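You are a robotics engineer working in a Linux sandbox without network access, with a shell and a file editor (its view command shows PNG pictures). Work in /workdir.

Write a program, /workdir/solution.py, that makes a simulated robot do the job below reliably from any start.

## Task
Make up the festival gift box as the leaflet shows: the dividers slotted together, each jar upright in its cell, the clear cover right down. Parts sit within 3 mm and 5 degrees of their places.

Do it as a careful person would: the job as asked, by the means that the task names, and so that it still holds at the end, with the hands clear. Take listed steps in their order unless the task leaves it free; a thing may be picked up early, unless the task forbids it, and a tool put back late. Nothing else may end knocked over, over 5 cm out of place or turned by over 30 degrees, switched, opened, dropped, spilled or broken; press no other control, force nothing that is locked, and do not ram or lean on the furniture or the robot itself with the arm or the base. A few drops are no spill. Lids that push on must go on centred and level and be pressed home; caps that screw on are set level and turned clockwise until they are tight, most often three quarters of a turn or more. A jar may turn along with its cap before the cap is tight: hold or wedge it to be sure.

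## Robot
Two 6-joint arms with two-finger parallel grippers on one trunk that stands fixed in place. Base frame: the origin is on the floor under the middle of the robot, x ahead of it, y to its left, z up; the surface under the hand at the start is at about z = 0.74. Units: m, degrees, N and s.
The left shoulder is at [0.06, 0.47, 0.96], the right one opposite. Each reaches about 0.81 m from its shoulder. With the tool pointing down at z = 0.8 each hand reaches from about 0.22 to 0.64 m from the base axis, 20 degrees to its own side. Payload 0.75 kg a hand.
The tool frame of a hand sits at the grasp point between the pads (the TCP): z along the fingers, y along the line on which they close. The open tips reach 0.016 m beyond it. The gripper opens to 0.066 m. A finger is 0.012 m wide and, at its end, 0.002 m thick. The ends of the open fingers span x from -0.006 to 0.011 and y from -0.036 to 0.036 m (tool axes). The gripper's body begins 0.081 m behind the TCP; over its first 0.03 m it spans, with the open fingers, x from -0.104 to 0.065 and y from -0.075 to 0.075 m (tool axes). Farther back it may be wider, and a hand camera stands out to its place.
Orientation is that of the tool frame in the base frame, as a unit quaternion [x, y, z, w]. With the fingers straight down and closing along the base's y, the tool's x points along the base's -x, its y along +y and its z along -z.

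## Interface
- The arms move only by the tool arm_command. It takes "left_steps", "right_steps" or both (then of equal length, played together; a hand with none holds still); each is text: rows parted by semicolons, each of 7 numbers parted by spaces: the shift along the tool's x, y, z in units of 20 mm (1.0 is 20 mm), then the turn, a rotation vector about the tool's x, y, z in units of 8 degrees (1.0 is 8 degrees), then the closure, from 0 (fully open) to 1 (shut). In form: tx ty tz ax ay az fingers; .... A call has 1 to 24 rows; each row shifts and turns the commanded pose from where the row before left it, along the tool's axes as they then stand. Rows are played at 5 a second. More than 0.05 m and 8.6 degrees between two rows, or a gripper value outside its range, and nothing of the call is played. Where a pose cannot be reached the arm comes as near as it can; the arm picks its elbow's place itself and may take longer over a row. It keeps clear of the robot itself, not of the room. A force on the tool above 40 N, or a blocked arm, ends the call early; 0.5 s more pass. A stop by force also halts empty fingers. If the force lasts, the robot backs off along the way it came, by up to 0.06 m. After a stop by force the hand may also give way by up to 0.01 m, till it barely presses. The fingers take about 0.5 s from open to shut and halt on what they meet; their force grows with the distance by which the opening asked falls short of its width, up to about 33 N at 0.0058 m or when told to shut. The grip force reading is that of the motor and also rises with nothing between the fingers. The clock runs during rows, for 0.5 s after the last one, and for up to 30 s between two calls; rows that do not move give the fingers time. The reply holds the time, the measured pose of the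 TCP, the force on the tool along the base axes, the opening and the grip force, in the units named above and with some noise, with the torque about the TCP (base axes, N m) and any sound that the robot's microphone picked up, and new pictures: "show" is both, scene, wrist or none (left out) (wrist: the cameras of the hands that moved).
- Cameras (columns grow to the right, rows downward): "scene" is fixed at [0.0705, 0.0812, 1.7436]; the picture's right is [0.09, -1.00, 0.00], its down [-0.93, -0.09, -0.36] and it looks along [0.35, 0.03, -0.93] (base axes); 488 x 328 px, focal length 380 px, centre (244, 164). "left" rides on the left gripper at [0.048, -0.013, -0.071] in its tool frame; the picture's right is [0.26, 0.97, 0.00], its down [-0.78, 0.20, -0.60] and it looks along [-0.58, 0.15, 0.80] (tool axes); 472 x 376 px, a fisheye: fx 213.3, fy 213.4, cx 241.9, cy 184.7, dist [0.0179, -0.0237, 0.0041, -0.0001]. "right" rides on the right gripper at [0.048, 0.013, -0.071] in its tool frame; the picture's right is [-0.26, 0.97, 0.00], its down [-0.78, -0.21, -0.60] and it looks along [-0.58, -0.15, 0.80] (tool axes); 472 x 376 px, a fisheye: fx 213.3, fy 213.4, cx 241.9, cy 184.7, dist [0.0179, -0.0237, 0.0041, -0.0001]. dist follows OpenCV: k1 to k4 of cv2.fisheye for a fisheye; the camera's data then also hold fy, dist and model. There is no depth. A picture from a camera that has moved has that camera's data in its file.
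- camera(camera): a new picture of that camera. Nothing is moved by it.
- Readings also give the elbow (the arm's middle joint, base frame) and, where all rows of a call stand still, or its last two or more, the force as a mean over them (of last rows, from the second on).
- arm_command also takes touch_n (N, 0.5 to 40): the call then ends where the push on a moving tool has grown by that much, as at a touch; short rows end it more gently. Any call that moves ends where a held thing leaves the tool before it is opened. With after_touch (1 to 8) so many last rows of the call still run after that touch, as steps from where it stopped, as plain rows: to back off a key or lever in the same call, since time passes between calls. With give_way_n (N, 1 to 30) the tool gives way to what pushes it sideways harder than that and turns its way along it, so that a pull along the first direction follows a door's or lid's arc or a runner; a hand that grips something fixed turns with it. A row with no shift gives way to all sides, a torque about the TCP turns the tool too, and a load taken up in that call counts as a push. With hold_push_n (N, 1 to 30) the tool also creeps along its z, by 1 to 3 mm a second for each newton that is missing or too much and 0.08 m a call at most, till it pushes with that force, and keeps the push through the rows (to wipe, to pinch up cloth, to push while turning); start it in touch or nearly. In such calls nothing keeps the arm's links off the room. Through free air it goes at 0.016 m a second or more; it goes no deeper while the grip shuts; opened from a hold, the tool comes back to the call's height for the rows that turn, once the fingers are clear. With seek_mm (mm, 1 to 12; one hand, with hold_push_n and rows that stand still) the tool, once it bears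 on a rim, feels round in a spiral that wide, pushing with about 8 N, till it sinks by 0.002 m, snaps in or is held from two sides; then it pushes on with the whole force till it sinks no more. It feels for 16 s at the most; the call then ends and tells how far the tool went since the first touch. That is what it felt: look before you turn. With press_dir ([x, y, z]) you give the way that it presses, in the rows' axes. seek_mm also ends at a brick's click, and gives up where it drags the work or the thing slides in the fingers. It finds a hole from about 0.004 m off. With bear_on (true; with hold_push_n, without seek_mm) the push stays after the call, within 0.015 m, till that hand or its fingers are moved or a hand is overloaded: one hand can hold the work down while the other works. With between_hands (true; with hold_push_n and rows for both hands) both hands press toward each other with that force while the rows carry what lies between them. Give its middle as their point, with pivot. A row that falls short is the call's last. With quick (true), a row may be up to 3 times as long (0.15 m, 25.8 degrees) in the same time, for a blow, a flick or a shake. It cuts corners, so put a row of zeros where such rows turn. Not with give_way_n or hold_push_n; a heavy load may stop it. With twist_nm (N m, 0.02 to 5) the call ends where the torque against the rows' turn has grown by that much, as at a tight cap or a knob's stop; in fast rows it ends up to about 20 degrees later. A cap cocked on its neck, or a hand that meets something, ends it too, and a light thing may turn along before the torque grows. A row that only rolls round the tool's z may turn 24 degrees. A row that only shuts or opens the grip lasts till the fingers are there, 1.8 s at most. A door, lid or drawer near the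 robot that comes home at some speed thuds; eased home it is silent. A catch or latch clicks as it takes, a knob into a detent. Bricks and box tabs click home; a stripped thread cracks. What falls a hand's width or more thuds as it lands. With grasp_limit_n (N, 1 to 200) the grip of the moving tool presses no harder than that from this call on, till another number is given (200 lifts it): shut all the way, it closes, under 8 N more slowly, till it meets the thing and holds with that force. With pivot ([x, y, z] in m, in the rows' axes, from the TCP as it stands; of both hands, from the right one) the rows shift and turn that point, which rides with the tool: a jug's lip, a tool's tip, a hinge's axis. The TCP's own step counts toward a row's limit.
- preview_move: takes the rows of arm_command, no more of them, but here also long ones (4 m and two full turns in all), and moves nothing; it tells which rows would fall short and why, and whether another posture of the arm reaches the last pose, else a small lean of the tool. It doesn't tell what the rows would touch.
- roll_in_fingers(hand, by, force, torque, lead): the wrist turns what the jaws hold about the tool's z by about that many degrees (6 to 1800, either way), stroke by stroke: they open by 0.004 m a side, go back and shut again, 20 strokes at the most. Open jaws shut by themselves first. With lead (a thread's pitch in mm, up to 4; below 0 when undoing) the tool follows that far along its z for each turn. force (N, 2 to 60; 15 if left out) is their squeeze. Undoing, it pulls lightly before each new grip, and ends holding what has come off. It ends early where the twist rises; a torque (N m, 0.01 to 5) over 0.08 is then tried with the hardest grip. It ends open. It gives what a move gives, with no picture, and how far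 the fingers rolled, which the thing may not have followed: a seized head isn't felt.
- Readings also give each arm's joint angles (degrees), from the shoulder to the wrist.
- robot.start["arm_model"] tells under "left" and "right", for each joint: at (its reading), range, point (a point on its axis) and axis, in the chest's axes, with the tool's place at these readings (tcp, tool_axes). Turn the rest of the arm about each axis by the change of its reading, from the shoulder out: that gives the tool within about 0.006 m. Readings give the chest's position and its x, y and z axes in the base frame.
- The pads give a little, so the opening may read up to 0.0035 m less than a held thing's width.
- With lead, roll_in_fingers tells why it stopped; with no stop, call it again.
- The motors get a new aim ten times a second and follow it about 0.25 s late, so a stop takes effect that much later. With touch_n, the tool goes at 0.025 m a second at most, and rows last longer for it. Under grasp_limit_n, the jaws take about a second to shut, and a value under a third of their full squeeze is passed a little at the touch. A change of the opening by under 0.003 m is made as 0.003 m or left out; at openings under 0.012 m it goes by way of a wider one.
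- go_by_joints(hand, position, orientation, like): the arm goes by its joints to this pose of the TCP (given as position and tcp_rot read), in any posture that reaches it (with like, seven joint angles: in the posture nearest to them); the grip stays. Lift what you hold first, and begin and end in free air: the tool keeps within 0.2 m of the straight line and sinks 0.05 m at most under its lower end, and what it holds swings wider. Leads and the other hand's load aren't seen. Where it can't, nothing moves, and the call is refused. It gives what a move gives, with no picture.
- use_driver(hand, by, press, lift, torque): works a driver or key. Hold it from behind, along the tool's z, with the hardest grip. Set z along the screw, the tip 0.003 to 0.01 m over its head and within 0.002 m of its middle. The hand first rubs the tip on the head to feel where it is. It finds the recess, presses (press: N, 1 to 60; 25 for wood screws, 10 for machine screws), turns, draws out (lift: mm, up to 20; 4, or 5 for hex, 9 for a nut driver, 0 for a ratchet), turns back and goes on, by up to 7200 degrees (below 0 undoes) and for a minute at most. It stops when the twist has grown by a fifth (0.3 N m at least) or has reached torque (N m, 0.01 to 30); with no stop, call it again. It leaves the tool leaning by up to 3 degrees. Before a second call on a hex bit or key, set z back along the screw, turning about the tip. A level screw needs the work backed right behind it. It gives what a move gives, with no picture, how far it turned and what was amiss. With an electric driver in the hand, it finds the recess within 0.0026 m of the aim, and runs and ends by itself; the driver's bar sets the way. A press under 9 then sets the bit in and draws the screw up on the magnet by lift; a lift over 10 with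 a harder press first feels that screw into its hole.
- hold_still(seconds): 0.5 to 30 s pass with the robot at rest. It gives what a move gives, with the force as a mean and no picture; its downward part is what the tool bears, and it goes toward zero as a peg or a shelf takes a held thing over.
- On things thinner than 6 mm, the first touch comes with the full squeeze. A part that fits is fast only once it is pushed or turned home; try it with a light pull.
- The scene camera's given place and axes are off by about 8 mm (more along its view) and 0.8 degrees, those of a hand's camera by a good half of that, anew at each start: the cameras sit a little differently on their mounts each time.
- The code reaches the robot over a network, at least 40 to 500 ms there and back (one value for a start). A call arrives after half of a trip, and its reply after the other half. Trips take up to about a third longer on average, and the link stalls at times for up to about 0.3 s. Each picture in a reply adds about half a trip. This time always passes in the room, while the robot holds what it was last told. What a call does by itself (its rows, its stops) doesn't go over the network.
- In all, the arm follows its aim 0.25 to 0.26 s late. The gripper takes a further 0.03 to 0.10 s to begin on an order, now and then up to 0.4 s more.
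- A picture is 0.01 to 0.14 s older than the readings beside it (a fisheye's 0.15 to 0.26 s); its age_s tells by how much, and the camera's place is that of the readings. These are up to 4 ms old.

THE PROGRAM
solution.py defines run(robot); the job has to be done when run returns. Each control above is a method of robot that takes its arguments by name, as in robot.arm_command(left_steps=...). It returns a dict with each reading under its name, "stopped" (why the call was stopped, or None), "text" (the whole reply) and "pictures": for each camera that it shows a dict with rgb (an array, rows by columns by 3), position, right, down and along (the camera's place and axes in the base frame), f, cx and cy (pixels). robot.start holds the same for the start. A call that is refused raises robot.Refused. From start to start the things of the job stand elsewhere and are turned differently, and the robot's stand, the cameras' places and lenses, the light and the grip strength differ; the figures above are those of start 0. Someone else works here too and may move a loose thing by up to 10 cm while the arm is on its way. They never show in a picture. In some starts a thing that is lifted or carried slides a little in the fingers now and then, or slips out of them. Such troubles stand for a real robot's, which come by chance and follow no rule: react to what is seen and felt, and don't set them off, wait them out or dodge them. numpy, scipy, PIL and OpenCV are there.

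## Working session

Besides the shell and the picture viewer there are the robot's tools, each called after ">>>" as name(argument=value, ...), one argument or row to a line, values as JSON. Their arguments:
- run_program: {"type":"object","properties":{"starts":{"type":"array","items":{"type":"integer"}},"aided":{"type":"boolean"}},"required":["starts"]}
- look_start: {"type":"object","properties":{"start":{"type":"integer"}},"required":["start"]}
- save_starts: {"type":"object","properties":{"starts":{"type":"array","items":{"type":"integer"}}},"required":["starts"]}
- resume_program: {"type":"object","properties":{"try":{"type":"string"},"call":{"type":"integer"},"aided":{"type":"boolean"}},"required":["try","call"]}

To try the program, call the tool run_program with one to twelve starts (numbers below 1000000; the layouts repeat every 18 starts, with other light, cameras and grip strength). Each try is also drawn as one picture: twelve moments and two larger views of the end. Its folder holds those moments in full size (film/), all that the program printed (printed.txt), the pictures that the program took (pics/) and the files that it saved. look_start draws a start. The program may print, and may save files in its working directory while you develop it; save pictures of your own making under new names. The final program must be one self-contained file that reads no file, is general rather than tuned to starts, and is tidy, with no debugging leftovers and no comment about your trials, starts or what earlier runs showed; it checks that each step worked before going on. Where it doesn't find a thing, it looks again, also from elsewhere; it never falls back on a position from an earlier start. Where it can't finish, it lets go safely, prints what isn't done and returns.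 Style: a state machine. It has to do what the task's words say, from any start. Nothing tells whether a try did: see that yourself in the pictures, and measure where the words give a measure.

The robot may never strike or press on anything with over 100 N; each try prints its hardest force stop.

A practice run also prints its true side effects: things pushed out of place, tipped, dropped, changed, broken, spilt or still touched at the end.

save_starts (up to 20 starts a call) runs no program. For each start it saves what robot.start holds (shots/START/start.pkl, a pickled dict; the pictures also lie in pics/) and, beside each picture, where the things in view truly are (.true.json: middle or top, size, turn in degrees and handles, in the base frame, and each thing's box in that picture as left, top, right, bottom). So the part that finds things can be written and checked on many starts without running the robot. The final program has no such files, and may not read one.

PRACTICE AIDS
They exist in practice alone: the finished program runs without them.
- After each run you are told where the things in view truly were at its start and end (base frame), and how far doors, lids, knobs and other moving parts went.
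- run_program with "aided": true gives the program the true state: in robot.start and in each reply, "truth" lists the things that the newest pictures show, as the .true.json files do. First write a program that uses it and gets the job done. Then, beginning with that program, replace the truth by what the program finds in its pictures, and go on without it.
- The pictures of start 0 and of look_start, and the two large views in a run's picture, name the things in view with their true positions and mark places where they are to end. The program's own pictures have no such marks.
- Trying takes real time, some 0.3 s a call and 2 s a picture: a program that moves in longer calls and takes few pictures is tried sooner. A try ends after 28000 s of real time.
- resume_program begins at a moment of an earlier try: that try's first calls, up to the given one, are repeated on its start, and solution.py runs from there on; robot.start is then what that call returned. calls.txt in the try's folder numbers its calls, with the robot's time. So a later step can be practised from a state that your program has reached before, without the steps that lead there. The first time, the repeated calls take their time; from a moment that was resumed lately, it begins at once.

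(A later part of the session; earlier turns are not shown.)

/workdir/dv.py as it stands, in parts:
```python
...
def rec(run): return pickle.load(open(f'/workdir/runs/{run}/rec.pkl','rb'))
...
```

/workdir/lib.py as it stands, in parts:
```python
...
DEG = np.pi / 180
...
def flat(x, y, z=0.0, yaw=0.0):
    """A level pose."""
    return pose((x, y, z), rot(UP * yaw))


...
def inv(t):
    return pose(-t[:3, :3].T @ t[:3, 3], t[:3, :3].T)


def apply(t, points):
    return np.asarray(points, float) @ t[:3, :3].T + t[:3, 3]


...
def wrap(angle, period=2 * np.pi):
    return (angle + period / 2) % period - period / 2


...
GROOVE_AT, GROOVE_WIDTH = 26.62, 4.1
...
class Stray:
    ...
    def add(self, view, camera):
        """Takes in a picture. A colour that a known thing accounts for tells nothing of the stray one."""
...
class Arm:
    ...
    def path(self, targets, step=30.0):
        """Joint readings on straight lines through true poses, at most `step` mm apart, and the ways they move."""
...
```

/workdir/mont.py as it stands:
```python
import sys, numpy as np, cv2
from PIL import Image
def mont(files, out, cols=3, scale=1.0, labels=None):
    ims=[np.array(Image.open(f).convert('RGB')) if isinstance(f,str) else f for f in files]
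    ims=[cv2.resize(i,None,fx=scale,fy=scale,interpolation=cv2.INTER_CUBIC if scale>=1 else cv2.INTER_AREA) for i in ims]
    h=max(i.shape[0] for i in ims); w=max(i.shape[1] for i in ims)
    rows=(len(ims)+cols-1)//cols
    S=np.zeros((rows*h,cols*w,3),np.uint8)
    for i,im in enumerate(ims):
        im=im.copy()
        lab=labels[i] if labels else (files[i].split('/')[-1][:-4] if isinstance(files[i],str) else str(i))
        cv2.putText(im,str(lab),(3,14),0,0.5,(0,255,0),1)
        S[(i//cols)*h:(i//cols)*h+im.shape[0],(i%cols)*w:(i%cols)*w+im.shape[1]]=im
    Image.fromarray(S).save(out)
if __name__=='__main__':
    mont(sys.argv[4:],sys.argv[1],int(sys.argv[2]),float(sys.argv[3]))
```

>>> run_program(
  starts=[220,221,222,223,224,225,226,227,228,229,230,231],
  aided=true,
)

```text
start 220: the program ran to its end; ended at 835 s after 435 calls; force stops 0; side effects: none; picture: runs/032_start220/film.png
truly, at the start (base frame, m): gift box middle [0.474, 0.037, 0.757], turned -169.0 degrees; card divider middle [0.281, -0.219, 0.764], turned -91.0 degrees; card divider middle [0.316, -0.22, 0.764], turned -91.0 degrees; card divider middle [0.351, -0.221, 0.764], turned -91.0 degrees; card divider middle [0.386, -0.222, 0.764], turned -91.0 degrees; aloo sev jar middle [0.382, 0.282, 0.77], turned -117.0 degrees; ratlami sev jar middle [0.452, 0.347, 0.77], turned -80.0 degrees; aloo sev jar middle [0.316, 0.352, 0.77], turned -93.0 degrees; ratlami sev jar middle [0.311, 0.217, 0.77], turned -106.0 degrees; gathiya jar middle [0.447, 0.211, 0.77], turned -69.0 degrees; ratlami sev jar middle [0.45, 0.279, 0.77], turned -82.0 degrees; aloo sev jar middle [0.314, 0.284, 0.77], turned -95.0 degrees; ratlami sev jar middle [0.379, 0.214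, 0.77], turned -108.0 degrees; aloo sev jar middle [0.384, 0.35, 0.77], turned -71.0 degrees; clear cover middle [0.504, -0.225, 0.789], turned -91.0 degrees; jar tray middle [0.382, 0.282, 0.746], turned -92.0 degrees
truly, at the end (base frame, m): gift box middle [0.353, 0.039, 0.757], turned -178.0 degrees; card divider middle [0.352, 0.066, 0.759], turned -178.0 degrees; card divider middle [0.354, 0.013, 0.759], turned -178.0 degrees; card divider middle [0.326, 0.038, 0.759], turned -88.0 degrees; card divider middle [0.38, 0.041, 0.759], turned -88.0 degrees; aloo sev jar middle [0.408, -0.011, 0.771], turned -120.0 degrees; ratlami sev jar middle [0.351, 0.093, 0.771], turned -75.0 degrees; aloo sev jar middle [0.298, 0.091, 0.771], turned -92.0 degrees; ratlami sev jar middle [0.405, 0.041, 0.771], turned -103.0 degrees; gathiya jar middle [0.352, 0.041, 0.771], turned -69.0 degrees; ratlami sev jar middle [0.3, 0.038, 0.771], turned -79.0 degrees; aloo sev jar middle [0.302, -0.016, 0.771], turned -92.0 degrees; ratlami sev jar middle [0.356, -0.013, 0.771], turned -113.0 degrees; aloo sev jar middle [0.403, 0.095, 0.771], turned -74.0 degrees; clear cover middle [0.353, 0.039, 0.784], turned -88.0 degrees; jar tray middle [0.382, 0.282, 0.746], turned -92.0 degrees
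The gift box is made up.
real 1061 cpu 63

start 221: the program ran to its end; ended at 837 s after 471 calls; force stops 0; side effects: none; picture: runs/032_start221/film.png
truly, at the start (base frame, m): gift box middle [0.544, 0.041, 0.757], turned -20.0 degrees; card divider middle [0.33, -0.202, 0.764], turned -90.0 degrees; card divider middle [0.365, -0.202, 0.764], turned -90.0 degrees; card divider middle [0.4, -0.202, 0.764], turned -90.0 degrees; card divider middle [0.435, -0.203, 0.764], turned -90.0 degrees; aloo sev jar middle [0.452, 0.296, 0.77], turned -118.0 degrees; ratlami sev jar middle [0.524, 0.36, 0.77], turned -81.0 degrees; aloo sev jar middle [0.388, 0.368, 0.77], turned -94.0 degrees; ratlami sev jar middle [0.366, 0.241, 0.77], turned -7.0 degrees; gathiya jar middle [0.516, 0.224, 0.77], turned -70.0 degrees; ratlami sev jar middle [0.52, 0.292, 0.77], turned -83.0 degrees; aloo sev jar middle [0.384, 0.3, 0.77], turned -96.0 degrees; ratlami sev jar middle [0.448, 0.228, 0.77], turned -109.0 degrees; aloo sev jar middle [0.456, 0.364, 0.77], turned -72.0 degrees; clear cover middle [0.571, -0.201, 0.789], turned -176.0 degrees; jar tray middle [0.452, 0.296, 0.746], turned -93.0 degrees
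truly, at the end (base frame, m): gift box middle [0.408, 0.037, 0.757], turned 6.0 degrees; card divider middle [0.406, 0.063, 0.759], turned -174.0 degrees; card divider middle [0.411, 0.01, 0.759], turned -174.0 degrees; card divider middle [0.382, 0.034, 0.759], turned -84.0 degrees; card divider middle [0.435, 0.039, 0.759], turned -84.0 degrees; aloo sev jar middle [0.466, -0.011, 0.771], turned -114.0 degrees; ratlami sev jar middle [0.403, 0.091, 0.771], turned -75.0 degrees; aloo sev jar middle [0.35, 0.085, 0.771], turned -97.0 degrees; ratlami sev jar middle [0.462, 0.042, 0.771], turned 1.0 degrees; gathiya jar middle [0.407, 0.038, 0.771], turned -71.0 degrees; ratlami sev jar middle [0.355, 0.032, 0.771], turned -81.0 degrees; aloo sev jar middle [0.361, -0.022, 0.771], turned -98.0 degrees; ratlami sev jar middle [0.414, -0.016, 0.771], turned -106.0 degrees; aloo sev jar middle [0.456, 0.095, 0.771], turned -77.0 degrees; clear cover middle [0.408, 0.037, 0.784], turned -174.0 degrees; jar tray middle [0.452, 0.296, 0.746], turned -93.0 degrees
The gift box is made up.
real 1076 cpu 67

start 222: the program ran to its end; ended at 1035 s after 481 calls; force stops 0; side effects: none; picture: runs/032_start222/film.png
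truly, at the start (base frame, m): gift box middle [0.498, 0.037, 0.757], turned -17.0 degrees; card divider middle [0.284, -0.246, 0.764], turned -89.0 degrees; card divider middle [0.319, -0.245, 0.764], turned -89.0 degrees; card divider middle [0.354, -0.245, 0.764], turned -89.0 degrees; card divider middle [0.389, -0.244, 0.764], turned -89.0 degrees; aloo sev jar middle [0.426, 0.3, 0.77], turned -115.0 degrees; ratlami sev jar middle [0.494, 0.368, 0.77], turned -78.0 degrees; aloo sev jar middle [0.358, 0.368, 0.77], turned -91.0 degrees; ratlami sev jar middle [0.358, 0.232, 0.77], turned -104.0 degrees; gathiya jar middle [0.494, 0.232, 0.77], turned -67.0 degrees; ratlami sev jar middle [0.494, 0.3, 0.77], turned -80.0 degrees; aloo sev jar middle [0.358, 0.3, 0.77], turned -93.0 degrees; ratlami sev jar middle [0.426, 0.232, 0.77], turned -106.0 degrees; aloo sev jar middle [0.426, 0.368, 0.77], turned -69.0 degrees; clear cover middle [0.507, -0.243, 0.789], turned -89.0 degrees; jar tray middle [0.426, 0.3, 0.746], turned -90.0 degrees
truly, at the end (base frame, m): gift box middle [0.355, 0.036, 0.757], turned 1.0 degrees; card divider middle [0.355, 0.063, 0.759], turned -179.0 degrees; card divider middle [0.356, 0.01, 0.759], turned -179.0 degrees; card divider middle [0.329, 0.036, 0.759], turned -89.0 degrees; card divider middle [0.382, 0.037, 0.759], turned -89.0 degrees; aloo sev jar middle [0.41, -0.015, 0.771], turned -115.0 degrees; ratlami sev jar middle [0.355, 0.089, 0.771], turned -79.0 degrees; aloo sev jar middle [0.302, 0.09, 0.771], turned -86.0 degrees; ratlami sev jar middle [0.356, -0.017, 0.771], turned -100.0 degrees; gathiya jar middle [0.355, 0.038, 0.771], turned -63.0 degrees; ratlami sev jar middle [0.302, 0.036, 0.771],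 turned -83.0 degrees; aloo sev jar middle [0.302, -0.017, 0.771], turned -98.0 degrees; ratlami sev jar middle [0.409, 0.038, 0.771], turned -111.0 degrees; aloo sev jar middle [0.408, 0.091, 0.771], turned -68.0 degrees; clear cover middle [0.355, 0.037, 0.784], turned -89.0 degrees; jar tray middle [0.426, 0.3, 0.746], turned -90.0 degrees
Setback: a thing is not where it was
Setback: a thing is not where it was
The gift box is made up.
real 1271 cpu 70

start 223: the program ran to its end; ended at 964 s after 520 calls; force stops 0; side effects: none; picture: runs/032_start223/film.png
truly, at the start (base frame, m): gift box middle [0.461, 0.075, 0.757], turned -86.0 degrees; card divider middle [0.263, -0.179, 0.764], turned -86.0 degrees; card divider middle [0.298, -0.176, 0.764], turned -86.0 degrees; card divider middle [0.333, -0.174, 0.764], turned -86.0 degrees; card divider middle [0.368, -0.172, 0.764], turned -86.0 degrees; aloo sev jar middle [0.402, 0.326, 0.77], turned -113.0 degrees; ratlami sev jar middle [0.467, 0.397, 0.77], turned -76.0 degrees; aloo sev jar middle [0.331, 0.392, 0.77], turned -89.0 degrees; ratlami sev jar middle [0.337, 0.256, 0.77], turned -102.0 degrees; gathiya jar middle [0.473, 0.261, 0.77], turned -65.0 degrees; ratlami sev jar middle [0.47, 0.329, 0.77], turned -78.0 degrees; aloo sev jar middle [0.334, 0.324, 0.77], turned -91.0 degrees; ratlami sev jar middle [0.405, 0.258, 0.77], turned -104.0 degrees; aloo sev jar middle [0.399, 0.394, 0.77], turned -67.0 degrees; clear cover middle [0.493, -0.25, 0.789], turned 87.0 degrees; divider board middle [0.412, -0.169, 0.749], turned -86.0 degrees
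truly, at the end (base frame, m): gift box middle [0.337, 0.046, 0.757], turned -86.0 degrees; card divider middle [0.335, 0.072, 0.759], turned -176.0 degrees; card divider middle [0.339, 0.019, 0.759], turned -176.0 degrees; card divider middle [0.31, 0.043, 0.759], turned -86.0 degrees; card divider middle [0.363, 0.047, 0.759], turned -86.0 degrees; aloo sev jar middle [0.395, -0.004, 0.771], turned -111.0 degrees; ratlami sev jar middle [0.334, 0.099, 0.771], turned -76.0 degrees; aloo sev jar middle [0.279, 0.094, 0.771], turned -77.0 degrees; ratlami sev jar middle [0.341, -0.007, 0.771], turned -105.0 degrees; gathiya jar middle [0.336, 0.044, 0.771], turned -72.0 degrees; ratlami sev jar middle [0.284, 0.042, 0.771], turned -79.0 degrees; aloo sev jar middle [0.287, -0.012, 0.771], turned -97.0 degrees; ratlami sev jar middle [0.389, 0.049, 0.771], turned -103.0 degrees; aloo sev jar middle [0.386, 0.101, 0.771], turned -66.0 degrees; clear cover middle [0.337, 0.046, 0.784], turned 94.0 degrees; jar tray middle [0.402, 0.326, 0.746], turned -88.0 degrees
Setback: the right arm was stopped: stopped in row 9 (right hand): the held thing left the tool; the commanded pose is now the measured one
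The gift box is made up.
real 1239 cpu 81

start 224: the program ran to its end; ended at 777 s after 480 calls; force stops 0; side effects: none; picture: runs/032_start224/film.png
truly, at the start (base frame, m): gift box middle [0.488, 0.042, 0.757], turned 26.0 degrees; card divider middle [0.283, -0.218, 0.764], turned -89.0 degrees; card divider middle [0.318, -0.217, 0.764], turned -89.0 degrees; card divider middle [0.353, -0.216, 0.764], turned -89.0 degrees; card divider middle [0.388, -0.215, 0.764], turned -89.0 degrees; aloo sev jar middle [0.426, 0.3, 0.77], turned -115.0 degrees; ratlami sev jar middle [0.494, 0.368, 0.77], turned -78.0 degrees; aloo sev jar middle [0.358, 0.368, 0.77], turned -91.0 degrees; ratlami sev jar middle [0.35, 0.232, 0.77], turned -134.0 degrees; gathiya jar middle [0.494, 0.232, 0.77], turned -67.0 degrees; ratlami sev jar middle [0.494, 0.3, 0.77], turned -80.0 degrees; aloo sev jar middle [0.358, 0.3, 0.77], turned -93.0 degrees; ratlami sev jar middle [0.426, 0.232, 0.77], turned -106.0 degrees; aloo sev jar middle [0.426, 0.368, 0.77], turned -69.0 degrees; clear cover middle [0.506, -0.212, 0.789], turned -89.0 degrees; divider board middle [0.433, -0.214, 0.749], turned -89.0 degrees
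truly, at the end (base frame, m): gift box middle [0.378, 0.054, 0.757], turned 12.0 degrees; card divider middle [0.372, 0.08, 0.759], turned -168.0 degrees; card divider middle [0.384, 0.028, 0.759], turned -168.0 degrees; card divider middle [0.352, 0.048, 0.759], turned -78.0 degrees; card divider middle [0.404, 0.06, 0.759], turned -78.0 degrees; aloo sev jar middle [0.44, 0.014, 0.771], turned -113.0 degrees; ratlami sev jar middle [0.367, 0.106, 0.771], turned -77.0 degrees; aloo sev jar middle [0.314, 0.095, 0.771], turned -95.0 degrees; ratlami sev jar middle [0.39, 0.001, 0.771], turned -138.0 degrees; gathiya jar middle [0.377, 0.054, 0.771], turned -71.0 degrees; ratlami sev jar middle [0.326, 0.043, 0.771], turned -82.0 degrees; aloo sev jar middle [0.337, -0.009, 0.771], turned -96.0 degrees; ratlami sev jar middle [0.431, 0.065, 0.771], turned -107.0 degrees; aloo sev jar middle [0.417, 0.117, 0.771], turned -66.0 degrees; clear cover middle [0.379, 0.055, 0.784], turned -78.0 degrees; jar tray middle [0.426, 0.3, 0.746], turned -90.0 degrees
The gift box is made up.
real 1056 cpu 71

start 225: the program ran to its end; ended at 953 s after 485 calls; force stops 0; side effects: none; picture: runs/032_start225/film.png
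truly, at the start (base frame, m): gift box middle [0.533, 0.061, 0.757], turned -85.0 degrees; card divider middle [0.336, -0.229, 0.764], turned -81.0 degrees; card divider middle [0.37, -0.224, 0.764], turned -81.0 degrees; card divider middle [0.405, -0.218, 0.764], turned -81.0 degrees; card divider middle [0.44, -0.213, 0.764], turned -81.0 degrees; aloo sev jar middle [0.438, 0.299, 0.77], turned -109.0 degrees; ratlami sev jar middle [0.499, 0.374, 0.77], turned -72.0 degrees; aloo sev jar middle [0.363, 0.36, 0.77], turned -85.0 degrees; ratlami sev jar middle [0.378, 0.225, 0.77], turned -98.0 degrees; gathiya jar middle [0.513, 0.239, 0.77], turned -61.0 degrees; ratlami sev jar middle [0.506, 0.306, 0.77], turned -74.0 degrees; aloo sev jar middle [0.37, 0.292, 0.77], turned -87.0 degrees; ratlami sev jar middle [0.445, 0.232, 0.77], turned -100.0 degrees; aloo sev jar middle [0.431, 0.367, 0.77], turned -63.0 degrees; clear cover middle [0.556, -0.195, 0.789], turned -81.0 degrees; divider board middle [0.484, -0.206, 0.749], turned -81.0 degrees
truly, at the end (base frame, m): gift box middle [0.418, 0.049, 0.757], turned -77.0 degrees; card divider middle [0.412, 0.075, 0.759], turned -167.0 degrees; card divider middle [0.423, 0.024, 0.759], turned -167.0 degrees; card divider middle [0.392, 0.044, 0.759], turned -77.0 degrees; card divider middle [0.443, 0.056, 0.759], turned -77.0 degrees; aloo sev jar middle [0.481, 0.01, 0.771], turned -107.0 degrees; ratlami sev jar middle [0.404, 0.102, 0.771], turned -72.0 degrees; aloo sev jar middle [0.353, 0.089, 0.771], turned -87.0 degrees; ratlami sev jar middle [0.43, -0.002, 0.771], turned -103.0 degrees; gathiya jar middle [0.417, 0.05, 0.771], turned -66.0 degrees; ratlami sev jar middle [0.365, 0.038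, 0.771], turned -76.0 degrees; aloo sev jar middle [0.378, -0.014, 0.771], turned -89.0 degrees; ratlami sev jar middle [0.468, 0.061, 0.771], turned -101.0 degrees; aloo sev jar middle [0.457, 0.113, 0.771], turned -58.0 degrees; clear cover middle [0.418, 0.049, 0.784], turned -77.0 degrees; jar tray middle [0.438, 0.299, 0.746], turned -84.0 degrees
Setback: a thing is not where it was
The gift box is made up.
real 1203 cpu 73

start 226: the program ran to its end; ended at 708 s after 441 calls; force stops 0; side effects: none; picture: runs/032_start226/film.png
truly, at the start (base frame, m): gift box middle [0.47, 0.041, 0.757], turned -81.0 degrees; card divider middle [0.278, -0.239, 0.764], turned -96.0 degrees; card divider middle [0.313, -0.243, 0.764], turned -96.0 degrees; card divider middle [0.347, -0.246, 0.764], turned -96.0 degrees; card divider middle [0.382, -0.25, 0.764], turned -96.0 degrees; aloo sev jar middle [0.386, 0.286, 0.77], turned -112.0 degrees; ratlami sev jar middle [0.45, 0.357, 0.77], turned -75.0 degrees; aloo sev jar middle [0.314, 0.35, 0.77], turned -88.0 degrees; ratlami sev jar middle [0.321, 0.214, 0.77], turned -101.0 degrees; gathiya jar middle [0.457, 0.221, 0.77], turned -64.0 degrees; ratlami sev jar middle [0.454, 0.289, 0.77], turned -77.0 degrees; aloo sev jar middle [0.318, 0.282, 0.77], turned -90.0 degrees; ratlami sev jar middle [0.389, 0.218, 0.77], turned -103.0 degrees; aloo sev jar middle [0.382, 0.354, 0.77], turned -66.0 degrees; clear cover middle [0.516, -0.245, 0.789], turned 77.0 degrees; jar tray middle [0.386, 0.286, 0.746], turned -87.0 degrees
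truly, at the end (base frame, m): gift box middle [0.35, 0.043, 0.757], turned -81.0 degrees; card divider middle [0.346, 0.069, 0.759], turned -171.0 degrees; card divider middle [0.354, 0.017, 0.759], turned -171.0 degrees; card divider middle [0.324, 0.039, 0.759], turned -81.0 degrees; card divider middle [0.376, 0.047, 0.759], turned -81.0 degrees; aloo sev jar middle [0.411, -0.002, 0.771], turned -109.0 degrees; ratlami sev jar middle [0.342, 0.095, 0.771], turned -75.0 degrees; aloo sev jar middle [0.289, 0.088, 0.771], turned -90.0 degrees; ratlami sev jar middle [0.358, -0.009, 0.771], turned -103.0 degrees; gathiya jar middle [0.35, 0.044, 0.771], turned -69.0 degrees; ratlami sev jar middle [0.297, 0.035, 0.771], turned -79.0 degrees; aloo sev jar middle [0.306, -0.016, 0.771], turned -90.0 degrees; ratlami sev jar middle [0.402, 0.052, 0.771], turned -102.0 degrees; aloo sev jar middle [0.393, 0.105, 0.771], turned -63.0 degrees; clear cover middle [0.349, 0.044, 0.784], turned 99.0 degrees; jar tray middle [0.386, 0.286, 0.746], turned -87.0 degrees
The gift box is made up.
real 935 cpu 69

start 227: the program ran to its end; ended at 1004 s after 556 calls; force stops 0; side effects: none; picture: runs/032_start227/film.png
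truly, at the start (base frame, m): gift box middle [0.538, 0.042, 0.757], turned -92.0 degrees; card divider middle [0.327, -0.183, 0.764], turned -98.0 degrees; card divider middle [0.362, -0.188, 0.764], turned -98.0 degrees; card divider middle [0.397, -0.193, 0.764], turned -98.0 degrees; card divider middle [0.431, -0.198, 0.764], turned -98.0 degrees; aloo sev jar middle [0.444, 0.299, 0.77], turned -112.0 degrees; ratlami sev jar middle [0.508, 0.371, 0.77], turned -75.0 degrees; aloo sev jar middle [0.372, 0.364, 0.77], turned -88.0 degrees; ratlami sev jar middle [0.379, 0.228, 0.77], turned -101.0 degrees; gathiya jar middle [0.515, 0.235, 0.77], turned -64.0 degrees; ratlami sev jar middle [0.512, 0.303, 0.77], turned -77.0 degrees; aloo sev jar middle [0.376, 0.296, 0.77], turned -90.0 degrees; ratlami sev jar middle [0.447, 0.231, 0.77], turned -103.0 degrees; aloo sev jar middle [0.44, 0.367, 0.77], turned -66.0 degrees; clear cover middle [0.569, -0.27, 0.788], turned -16.0 degrees; jar tray middle [0.444, 0.299, 0.746], turned -87.0 degrees
truly, at the end (base frame, m): gift box middle [0.395, 0.047, 0.757], turned -84.0 degrees; card divider middle [0.392, 0.073, 0.759], turned -174.0 degrees; card divider middle [0.398, 0.021, 0.759], turned -174.0 degrees; card divider middle [0.369, 0.045, 0.759], turned -84.0 degrees; card divider middle [0.421, 0.05, 0.759], turned -84.0 degrees; aloo sev jar middle [0.453, 0.002, 0.771], turned -107.0 degrees; ratlami sev jar middle [0.39, 0.1, 0.771], turned -76.0 degrees; aloo sev jar middle [0.338, 0.094, 0.771], turned -89.0 degrees; ratlami sev jar middle [0.401, -0.006, 0.771], turned -103.0 degrees; gathiya jar middle [0.394, 0.047, 0.771], turned -64.0 degrees; ratlami sev jar middle [0.343, 0.041, 0.771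], turned -75.0 degrees; aloo sev jar middle [0.348, -0.011, 0.771], turned -91.0 degrees; ratlami sev jar middle [0.448, 0.053, 0.771], turned -100.0 degrees; aloo sev jar middle [0.443, 0.106, 0.771], turned -70.0 degrees; clear cover middle [0.395, 0.047, 0.784], turned 6.0 degrees; jar tray middle [0.444, 0.299, 0.746], turned -87.0 degrees
Setback: the divider rests on the rim
Setback: a thing is not where it was
The gift box is made up.
real 1321 cpu 85

start 228: the program ran to its end; ended at 726 s after 443 calls; force stops 0; side effects: none; picture: runs/032_start228/film.png
truly, at the start (base frame, m): gift box middle [0.485, 0.099, 0.757], turned -81.0 degrees; card divider middle [0.264, -0.159, 0.764], turned -96.0 degrees; card divider middle [0.299, -0.163, 0.764], turned -96.0 degrees; card divider middle [0.334, -0.167, 0.764], turned -96.0 degrees; card divider middle [0.369, -0.171, 0.764], turned -96.0 degrees; aloo sev jar middle [0.426, 0.35, 0.77], turned -115.0 degrees; ratlami sev jar middle [0.494, 0.418, 0.77], turned -78.0 degrees; aloo sev jar middle [0.358, 0.418, 0.77], turned -91.0 degrees; ratlami sev jar middle [0.358, 0.282, 0.77], turned -104.0 degrees; gathiya jar middle [0.494, 0.282, 0.77], turned -67.0 degrees; ratlami sev jar middle [0.494, 0.35, 0.77], turned -80.0 degrees; aloo sev jar middle [0.358, 0.35, 0.77], turned -93.0 degrees; ratlami sev jar middle [0.426, 0.282, 0.77], turned -106.0 degrees; aloo sev jar middle [0.426, 0.418, 0.77], turned -69.0 degrees; clear cover middle [0.48, -0.268, 0.789], turned -3.0 degrees; jar tray middle [0.426, 0.35, 0.746], turned -90.0 degrees
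truly, at the end (base frame, m): gift box middle [0.33, 0.058, 0.757], turned -89.0 degrees; card divider middle [0.329, 0.084, 0.759], turned -179.0 degrees; card divider middle [0.33, 0.032, 0.759], turned -179.0 degrees; card divider middle [0.303, 0.057, 0.759], turned -89.0 degrees; card divider middle [0.356, 0.058, 0.759], turned -89.0 degrees; aloo sev jar middle [0.277, 0.004, 0.771], turned -111.0 degrees; ratlami sev jar middle [0.328, 0.111, 0.771], turned -76.0 degrees; aloo sev jar middle [0.381, 0.113, 0.771], turned -96.0 degrees; ratlami sev jar middle [0.331, 0.006, 0.771], turned -105.0 degrees; gathiya jar middle [0.329, 0.058, 0.771], turned -68.0 degrees; ratlami sev jar middle [0.276, 0.056, 0.771], turned -78.0 degrees; aloo sev jar middle [0.384, 0.007, 0.771], turned -95.0 degrees; ratlami sev jar middle [0.384, 0.058, 0.771], turned -103.0 degrees; aloo sev jar middle [0.275, 0.11, 0.771], turned -65.0 degrees; clear cover middle [0.33, 0.059, 0.784], turned 1.0 degrees; jar tray middle [0.426, 0.35, 0.746], turned -90.0 degrees
The gift box is made up.
real 949 cpu 67

start 229: the program ran to its end; ended at 780 s after 454 calls; force stops 0; side effects: none; picture: runs/032_start229/film.png
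truly, at the start (base frame, m): gift box middle [0.456, 0.04, 0.757], turned -90.0 degrees; card divider middle [0.283, -0.182, 0.764], turned -92.0 degrees; card divider middle [0.318, -0.183, 0.764], turned -92.0 degrees; card divider middle [0.353, -0.184, 0.764], turned -92.0 degrees; card divider middle [0.388, -0.185, 0.764], turned -92.0 degrees; aloo sev jar middle [0.424, 0.279, 0.77], turned -114.0 degrees; ratlami sev jar middle [0.491, 0.347, 0.77], turned -77.0 degrees; aloo sev jar middle [0.355, 0.346, 0.77], turned -90.0 degrees; ratlami sev jar middle [0.356, 0.21, 0.77], turned -103.0 degrees; gathiya jar middle [0.492, 0.211, 0.77], turned -66.0 degrees; ratlami sev jar middle [0.492, 0.279, 0.77], turned -79.0 degrees; aloo sev jar middle [0.356, 0.278, 0.77], turned -92.0 degrees; ratlami sev jar middle [0.424, 0.211, 0.77], turned -105.0 degrees; aloo sev jar middle [0.423, 0.347, 0.77], turned -68.0 degrees; clear cover middle [0.506, -0.189, 0.789], turned -92.0 degrees; jar tray middle [0.424, 0.279, 0.746], turned -89.0 degrees
truly, at the end (base frame, m): gift box middle [0.357, 0.032, 0.757], turned -89.0 degrees; card divider middle [0.357, 0.059, 0.759], turned -179.0 degrees; card divider middle [0.357, 0.006, 0.759], turned -179.0 degrees; card divider middle [0.331, 0.032, 0.759], turned -89.0 degrees; card divider middle [0.384, 0.033, 0.759], turned -89.0 degrees; aloo sev jar middle [0.411, -0.02, 0.771], turned -110.0 degrees; ratlami sev jar middle [0.357, 0.085, 0.771], turned -76.0 degrees; aloo sev jar middle [0.303, 0.084, 0.771], turned -92.0 degrees; ratlami sev jar middle [0.358, -0.022, 0.771], turned -106.0 degrees; gathiya jar middle [0.357, 0.032, 0.771], turned -69.0 degrees; ratlami sev jar middle [0.304, 0.031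, 0.771], turned -79.0 degrees; aloo sev jar middle [0.305, -0.023, 0.771], turned -94.0 degrees; ratlami sev jar middle [0.411, 0.032, 0.771], turned -103.0 degrees; aloo sev jar middle [0.409, 0.086, 0.771], turned -64.0 degrees; clear cover middle [0.357, 0.033, 0.784], turned -89.0 degrees; jar tray middle [0.424, 0.279, 0.746], turned -89.0 degrees
The gift box is made up.
real 1033 cpu 70

start 230: the program ran to its end; ended at 881 s after 503 calls; force stops 0; side effects: none; picture: runs/032_start230/film.png
truly, at the start (base frame, m): gift box middle [0.493, 0.009, 0.757], turned -91.0 degrees; card divider middle [0.268, -0.236, 0.764], turned -86.0 degrees; card divider middle [0.302, -0.233, 0.764], turned -86.0 degrees; card divider middle [0.337, -0.231, 0.764], turned -86.0 degrees; card divider middle [0.372, -0.228, 0.764], turned -86.0 degrees; aloo sev jar middle [0.402, 0.293, 0.77], turned -115.0 degrees; ratlami sev jar middle [0.471, 0.361, 0.77], turned -78.0 degrees; aloo sev jar middle [0.335, 0.361, 0.77], turned -91.0 degrees; ratlami sev jar middle [0.334, 0.225, 0.77], turned -104.0 degrees; gathiya jar middle [0.469, 0.213, 0.77], turned -82.0 degrees; ratlami sev jar middle [0.47, 0.293, 0.77], turned -80.0 degrees; aloo sev jar middle [0.334, 0.293, 0.77], turned -93.0 degrees; ratlami sev jar middle [0.402, 0.225, 0.77], turned -106.0 degrees; aloo sev jar middle [0.403, 0.361, 0.77], turned -69.0 degrees; clear cover middle [0.54, -0.306, 0.787], turned 88.0 degrees; jar tray middle [0.402, 0.293, 0.746], turned -90.0 degrees
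truly, at the end (base frame, m): gift box middle [0.333, 0.041, 0.757], turned -89.0 degrees; card divider middle [0.332, 0.067, 0.759], turned -179.0 degrees; card divider middle [0.334, 0.014, 0.759], turned -179.0 degrees; card divider middle [0.307, 0.04, 0.759], turned -89.0 degrees; card divider middle [0.359, 0.041, 0.759], turned -89.0 degrees; aloo sev jar middle [0.387, -0.012, 0.771], turned -112.0 degrees; ratlami sev jar middle [0.333, 0.094, 0.771], turned -77.0 degrees; aloo sev jar middle [0.279, 0.094, 0.771], turned -93.0 degrees; ratlami sev jar middle [0.334, -0.013, 0.771], turned -105.0 degrees; gathiya jar middle [0.334, 0.042, 0.771], turned -84.0 degrees; ratlami sev jar middle [0.28, 0.04, 0.771], turned -81.0 degrees; aloo sev jar middle [0.282, -0.013, 0.771], turned -94.0 degrees; ratlami sev jar middle [0.387, 0.043, 0.771], turned -104.0 degrees; aloo sev jar middle [0.386, 0.096, 0.771], turned -65.0 degrees; clear cover middle [0.333, 0.04, 0.784], turned 91.0 degrees; jar tray middle [0.403, 0.293, 0.746], turned -90.0 degrees
The gift box is made up.
real 1176 cpu 75

start 231: the program ran to its end; ended at 894 s after 513 calls; force stops 0; side effects: none; picture: runs/032_start231/film.png
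truly, at the start (base frame, m): gift box middle [0.517, 0.046, 0.757], turned -86.0 degrees; card divider middle [0.335, -0.219, 0.764], turned -95.0 degrees; card divider middle [0.369, -0.222, 0.764], turned -95.0 degrees; card divider middle [0.404, -0.224, 0.764], turned -95.0 degrees; card divider middle [0.439, -0.227, 0.764], turned -95.0 degrees; aloo sev jar middle [0.466, 0.291, 0.77], turned -118.0 degrees; ratlami sev jar middle [0.538, 0.354, 0.77], turned -81.0 degrees; aloo sev jar middle [0.402, 0.363, 0.77], turned -94.0 degrees; ratlami sev jar middle [0.394, 0.227, 0.77], turned -107.0 degrees; gathiya jar middle [0.53, 0.219, 0.77], turned -70.0 degrees; ratlami sev jar middle [0.534, 0.287, 0.77], turned -83.0 degrees; aloo sev jar middle [0.398, 0.295, 0.77], turned -96.0 degrees; ratlami sev jar middle [0.462, 0.223, 0.77], turned -109.0 degrees; aloo sev jar middle [0.47, 0.359, 0.77], turned -72.0 degrees; clear cover middle [0.557, -0.237, 0.789], turned -95.0 degrees; jar tray middle [0.466, 0.291, 0.746], turned -93.0 degrees
truly, at the end (base frame, m): gift box middle [0.412, 0.032, 0.757], turned -82.0 degrees; card divider middle [0.408, 0.058, 0.759], turned -172.0 degrees; card divider middle [0.415, 0.006, 0.759], turned -172.0 degrees; card divider middle [0.385, 0.028, 0.759], turned -82.0 degrees; card divider middle [0.438, 0.035, 0.759], turned -82.0 degrees; aloo sev jar middle [0.471, -0.013, 0.771], turned -122.0 degrees; ratlami sev jar middle [0.404, 0.084, 0.771], turned -86.0 degrees; aloo sev jar middle [0.352, 0.078, 0.771], turned -94.0 degrees; ratlami sev jar middle [0.464, 0.039, 0.771], turned -110.0 degrees; gathiya jar middle [0.411, 0.032, 0.771], turned -70.0 degrees; ratlami sev jar middle [0.359, 0.024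, 0.771], turned -80.0 degrees; aloo sev jar middle [0.366, -0.028, 0.771], turned -97.0 degrees; ratlami sev jar middle [0.419, -0.02, 0.771], turned -106.0 degrees; aloo sev jar middle [0.457, 0.093, 0.771], turned -75.0 degrees; clear cover middle [0.412, 0.033, 0.784], turned -82.0 degrees; jar tray middle [0.466, 0.291, 0.746], turned -93.0 degrees
Setback: a thing is not where it was
The gift box is made up.
real 1172 cpu 79
```

```bash
cd /workdir; ls runs/032_start220 runs/032_start220/film; cat runs/032_start220/printed.txt
```

```text
runs/032_start220:
calls.txt
film
film.png
log.txt
moves.pkl
pics
printed.txt
rec.pkl
solution.py

runs/032_start220/film:
00_0s.png
01_37s.png
02_81s.png
03_108s.png
04_155s.png
05_194s.png
06_274s.png
07_341s.png
08_477s.png
09_589s.png
10_771s.png
11_835s.png
The gift box is made up.
real 1061 cpu 63
```

View /workdir/runs/032_start223/film.png

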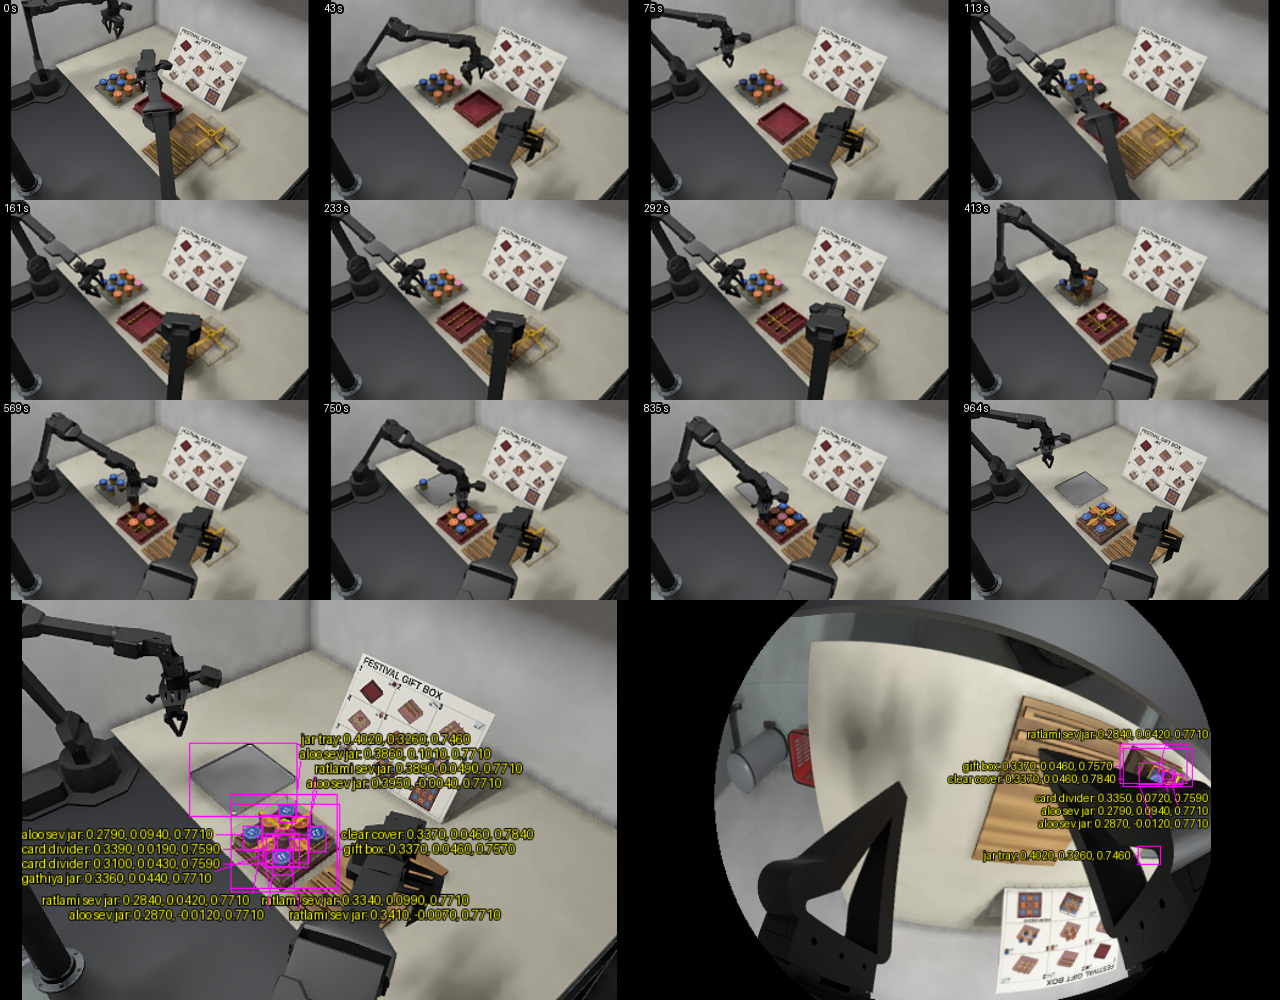

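```bash
cd /workdir; cat > chk.py <<'EOF'
import sys,glob,os
from dv import *
def offsets(box,yaw,divs,jars,cover):
    """mm; divs (x,y,z,yaw), jars (paint,x,y,z), cover (x,y,z,yaw)"""
    B=inv(flat(box[0],box[1],0,wrap(yaw,90)*DEG)); out=[]
    seats=np.array([(0,GROOVE_AT),(0,-GROOVE_AT),(GROOVE_AT,0),(-GROOVE_AT,0)]); used=set(); d=[]
    for x,y,z,a in divs:
        e=np.linalg.norm(apply(B,(x,y,0))[:2]-seats,axis=1); used.add(e.argmin()); d.append(np.hypot(e.min(),z-759))
    j=[]; cells=set()
    for p,x,y,z in jars:
        q=apply(B,(x,y,0))[:2]; c=np.round(q/(2*GROOVE_AT)); cells.add(tuple(c))
        j.append(np.hypot(np.linalg.norm(q-c*2*GROOVE_AT),z-771) if 'gra'[int(np.abs(c).sum())]==p else 99)
    c=np.linalg.norm(np.array(cover[:3])-[box[0],box[1],784])
    ang=max(abs(wrap(a-yaw,90)) for a in [v[3] for v in divs]+[cover[3]])
    return 'div %d max %.1f | jars %d max %.1f mean %.1f | cover %.1f | angle %.0f'%(len(used),max(d),len(cells),max(j),np.mean(j),c,ang)
if __name__=='__main__':
  for run in sorted(glob.glob(f'runs/{sys.argv[1]}_*')):
    T=rec(os.path.basename(run))[-1]['truth']; g=lambda n:[t for t in T if n in t['name'] and 'tray' not in t['name'] and 'board' not in t['name']]
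    m=lambda t:np.array(t['centre'])*1000
    try: print(run,offsets(m(g('gift')[0]),g('gift')[0]['yaw'],[(*m(t),t['yaw']) for t in g('card')],[(t['name'][0],*m(t)) for t in g('jar')],(*m(g('cover')[0]),g('cover')[0]['yaw'])),'tilt',max(min(t['tilt'],180-t['tilt']) for t in T))
    except Exception as e: print(run,'?',e)
EOF
python3 chk.py 032; for s in 222 223 225 227 231; do echo == $s; grep -B3 "TROUBLE" runs/032_start$s/log.txt | grep -v "^--" | cut -c1-150; done
```

```text
runs/032_start220 div 4 max 1.1 | jars 9 max 2.2 mean 1.2 | cover 0.0 | angle 0 tilt 0
runs/032_start221 div 4 max 0.9 | jars 9 max 1.4 mean 0.9 | cover 0.0 | angle 0 tilt 0
runs/032_start222 div 4 max 0.8 | jars 9 max 2.1 mean 1.3 | cover 1.0 | angle 0 tilt 0
runs/032_start223 div 4 max 1.2 | jars 9 max 2.2 mean 1.2 | cover 0.0 | angle 0 tilt 0
runs/032_start224 div 4 max 0.5 | jars 9 max 2.0 mean 0.9 | cover 1.4 | angle 0 tilt 0
runs/032_start225 div 4 max 1.4 | jars 9 max 2.3 mean 1.3 | cover 0.0 | angle 0 tilt 0
runs/032_start226 div 4 max 0.3 | jars 9 max 1.9 mean 1.0 | cover 1.4 | angle 0 tilt 0
runs/032_start227 div 4 max 0.9 | jars 9 max 2.4 mean 1.0 | cover 0.0 | angle 0 tilt 0
runs/032_start228 div 4 max 0.8 | jars 9 max 1.5 mean 1.1 | cover 1.0 | angle 0 tilt 0
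runs/032_start229 div 4 max 0.8 | jars 9 max 1.2 mean 0.6 | cover 1.0 | angle 0 tilt 0
runs/032_start230 div 4 max 0.8 | jars 9 max 1.4 mean 0.9 | cover 1.0 | angle 0 tilt 0
runs/032_start231 div 4 max 0.8 | jars 9 max 1.2 mean 0.9 | cover 1.0 | angle 0 tilt 0
== 222
259 544 see l Lid:orange sh 0.75 sup 72 sur 0.2 [-1.31  1.32  0.13  0.03  0.08  0.  ] [431.2 228.8 796.1   0. ]
260 547 move l  45 [433.6 225.6 823.2] err [ 0.16 -1.17  0.81] [-0.43 -0.07  0.16] F [-0.1, 0.2, 0.0]
261 547 see l Lid:orange sh 0.02 sup 1 sur 0.2 [ 1.83 -0.55  0.34  0.   -0.01  0.  ] [432.1 227.2 796.6 -42.6]
261 547 TROUBLE a thing is not where it was
442 938 move l  329 [266.9 352.5 975.6] err [-3.11 -0.16 -4.43] [-0.    0.97  0.01] F [0.6, -0.3, -0.8]
443 943 move r  309 [ 522.7 -201.1  892.6] err [-1.38 -0.85  3.29] [ 0.29 -0.08  0.44] F [2.5, 0.3, -1.2]
444 943 see r Cover: sh 0.16 sup 29 sur 2.1 [-4.01  0.13  2.06  0.79 -1.   -2.95] [ 516.  -198.9  745.1    4.7]
444 943 TROUBLE a thing is not where it was
== 223
477 866 see r Cover: sh 0.78 sup 135 sur 0.1 [ 0.    0.12  0.92 -0.03  0.06  0.05] [ 493.5 -250.8  750.1   -3.5]
478 868 grip 38.9
479 871 STOP stopped in row 9 (right hand): the held thing left the tool; the commanded pose is now the measured one t: 871.1 | left_position: [0.2634
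479 871 TROUBLE the right arm was stopped: stopped in row 9 (right hand): the held thing left the tool; the commanded pose is now the measured one
== 225
386 746 see l Lid:blue sh 0.85 sup 81 sur 0.4 [ 2.03  0.85 -1.09  0.03  0.11 -0.  ] [437.  365.8 794.9   0. ]
387 749 move l  46 [439.4 362.1 822.2] err [-0.14 -1.96  1.18] [-0.44 -0.12  0.48] F [-1.7, 0.2, -0.5]
388 749 see l Lid:blue sh 0.00 sup 0 sur 0.0 [0. 0. 0. 0. 0. 0.] [437.  365.8 794.9 -35.3]
388 749 TROUBLE a thing is not where it was
== 227
208 377 see l Solid:card sh 0.44 sup 62 sur 0.3 [ 0.13  0.05  0.99  0.12 -0.14 -0.01] [420.7  53.2 773.2  93.7]
208 377 see r Solid:card sh 0.63 sup 21 sur 0.3 [-0.21 -0.14 -0.16 -0.11 -0.05 -0.03] [421.3  53.1 772.9  93.7]
208 377 offset [ 1.34 -0.27 28.   -0.81 -0.96 -0.5 ] [-45.08  -0.06  38.65]
208 377 TROUBLE the divider rests on the rim
353 623 state fetch_jar
355 630 move l  368 [511.2 363.3 869.1] err [-0.23 -3.86  2.62] [-0.69 -0.16  0.22] F [-1.0, 0.2, -0.6]
356 630 see l Lid:orange sh 0.06 sup 6 sur 0.1 [-0.08 -1.4  -0.27 -0.01 -0.   -0.  ] [508.1 368.3 798.  -42.6]
356 630 TROUBLE a thing is not where it was
== 231
475 813 move l  353 [267.7 352.7 973.7] err [-2.29  0.34 -6.31] [0.   0.06 0.1 ] F [1.8, -0.5, -1.7]
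476 818 move r  313 [ 527.5 -182.9  937.9] err [-2.19  2.75  6.36] [ 0.27 -0.28 -0.27] F [-4.7, -3.9, -2.8]
477 818 see r Cover: sh 0.08 sup 16 sur 0.7 [ 4.18 -0.47 -0.77 -0.63  0.29  0.22] [ 531.6 -186.   784.6   -2.4]
477 818 TROUBLE a thing is not where it was
```

```bash
cd /workdir; cat > lint.py <<'EOF'
import ast,re,collections
s=open('final.py').read(); t=ast.parse(s)
loads=collections.Counter(); attrs=collections.Counter()
for n in ast.walk(t):
    if isinstance(n,ast.Name) and isinstance(n.ctx,ast.Load): loads[n.id]+=1
    if isinstance(n,ast.Attribute) and isinstance(n.ctx,ast.Load): attrs[n.attr]+=1
for n in t.body:
    names=[n.name] if isinstance(n,(ast.FunctionDef,ast.ClassDef)) else [x.id for x in ast.walk(n) if isinstance(x,ast.Name) and isinstance(x.ctx,ast.Store)] if isinstance(n,ast.Assign) else [a.asname or a.name for a in n.names] if isinstance(n,(ast.Import,ast.ImportFrom)) else []
    for x in names:
        if not loads[x] and x not in('run','_'): print('unused global',x)
top={n.name for n in t.body if isinstance(n,(ast.FunctionDef,ast.ClassDef))}
for n in ast.walk(t):
    if isinstance(n,ast.ClassDef):
        for m in n.body:
            if isinstance(m,ast.FunctionDef) and not attrs[m.name] and not m.name.startswith('__'): print('unused method',n.name,m.name)
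    if isinstance(n,ast.Attribute) and isinstance(n.ctx,ast.Store) and not attrs[n.attr]: print('unused attr',n.attr,n.lineno)
    if isinstance(n,ast.FunctionDef):
        L={x.id for x in ast.walk(n) if isinstance(x,ast.Name) and isinstance(x.ctx,ast.Load)}
        S={x.id for x in ast.walk(n) if isinstance(x,ast.Name) and isinstance(x.ctx,ast.Store)}|{a.arg for a in n.args.args}
        for x in S-L-{'_','self'}: print('unused local',n.name,x)
        for x in S&top: print('shadows',n.name,x)
import builtins
G={x.id for x in ast.walk(t) if isinstance(x,ast.Name) and isinstance(x.ctx,ast.Store)}|{a.arg for a in ast.walk(t) if isinstance(a,ast.arg)}|{n.name for n in ast.walk(t) if isinstance(n,(ast.FunctionDef,ast.ClassDef,ast.ExceptHandler))}|{a.asname or a.name for n in ast.walk(t) if isinstance(n,(ast.Import,ast.ImportFrom)) for a in n.names}
print('undefined',[x for x in loads if x not in G and not hasattr(builtins,x)])
for k,l in enumerate(s.split('\n'),1):
    if len(l)>120 or l!=l.rstrip(): print('long',k,l.strip()[:60])
EOF
python3 lint.py; grep -n "#" final.py | grep -v "# ----" | cut -c1-170
```

```text
shadows find_lines gap
shadows best_fit spread
unused local search_board before
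shadows mask spread
shadows __init__ shifts
unused local masks view
unused attr matches 287
undefined []
long 908 stretches = np.sqrt(offset @ offset + WRIST ** 2 + 2 * WRIST
long 1625 leans.append(self.lean_for(self.right, [self.right.facing(bo
long 1654 wall = inv(box) @ arm.facing(box @ turn @ flat(-WALL_MIDDLE 
long 1845 guesses = [place] + [pose(point) for paint, point in search_
long 1885 """A cell whose jar is worth setting nearer to the middle; t
long 1969 options.append((max(0, slant - most * DEG) + apart(spot, pos
80:# Hue (degrees, in log chromaticity against the table's colour), its half width, and the saturation range.
170:                # The gold band round the box counts as box.
843:        # Per joint: where the dead band of (command - angle) is centred, its half width, and their covariance.
1169:WEAVE = ((0.5, -1.5), (-1.5, 1.5), (-3.5, -1.5), (-5.5, 1), (-7, 0))  # mm over the rim, mm aside
1171:WORK_AREA = np.array([(0.33, -0.36, 0.7), (0.58, 0.42, 0.9)])  # what the hands look at
1172:FREE_ROOM = np.array([(0.12, -0.56, 0.7), (0.67, 0.58, 1.2)])  # where they have room
1174:# Points of the hand, 56 mm open, in the tool's frame: the fingers' edges and the gripper's body.
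1260:        self.tried = []  # where it was to be set down
1270:        self.racked = dict.fromkeys(range(4))  # place in the rack: slots up?
1271:        self.seated = []  # the dividers that are right down
1272:        self.unchecked = None  # the divider or cover that was let go at the box and is not yet seen to be down
1273:        self.jars = []  # (paint, top of the lid) of the jars outside the box
1274:        self.shunned = []  # where a jar did not come to hand
1275:        self.filled = {}  # cell: top of the lid in the box
1279:        self.mishap = SWEEP[0]  # where the last setback was
1280:        self.busy = self.left  # the arm that last went for a thing
1282:        self.random = np.random.RandomState(0)  # Varies the grasp from one attempt to the next.
1700:        self.racked[rack] = self.racked.pop(rack)  # If this one fails, the others come first.
1756:        side, lead = 1, np.zeros(2)  # The aim leads against the drift that the last attempts showed.
1784:                break  # It binds in the hand; between open fingers it slides down its grooves.
2065:            self.jars = []  # Any of them may have been moved.
```

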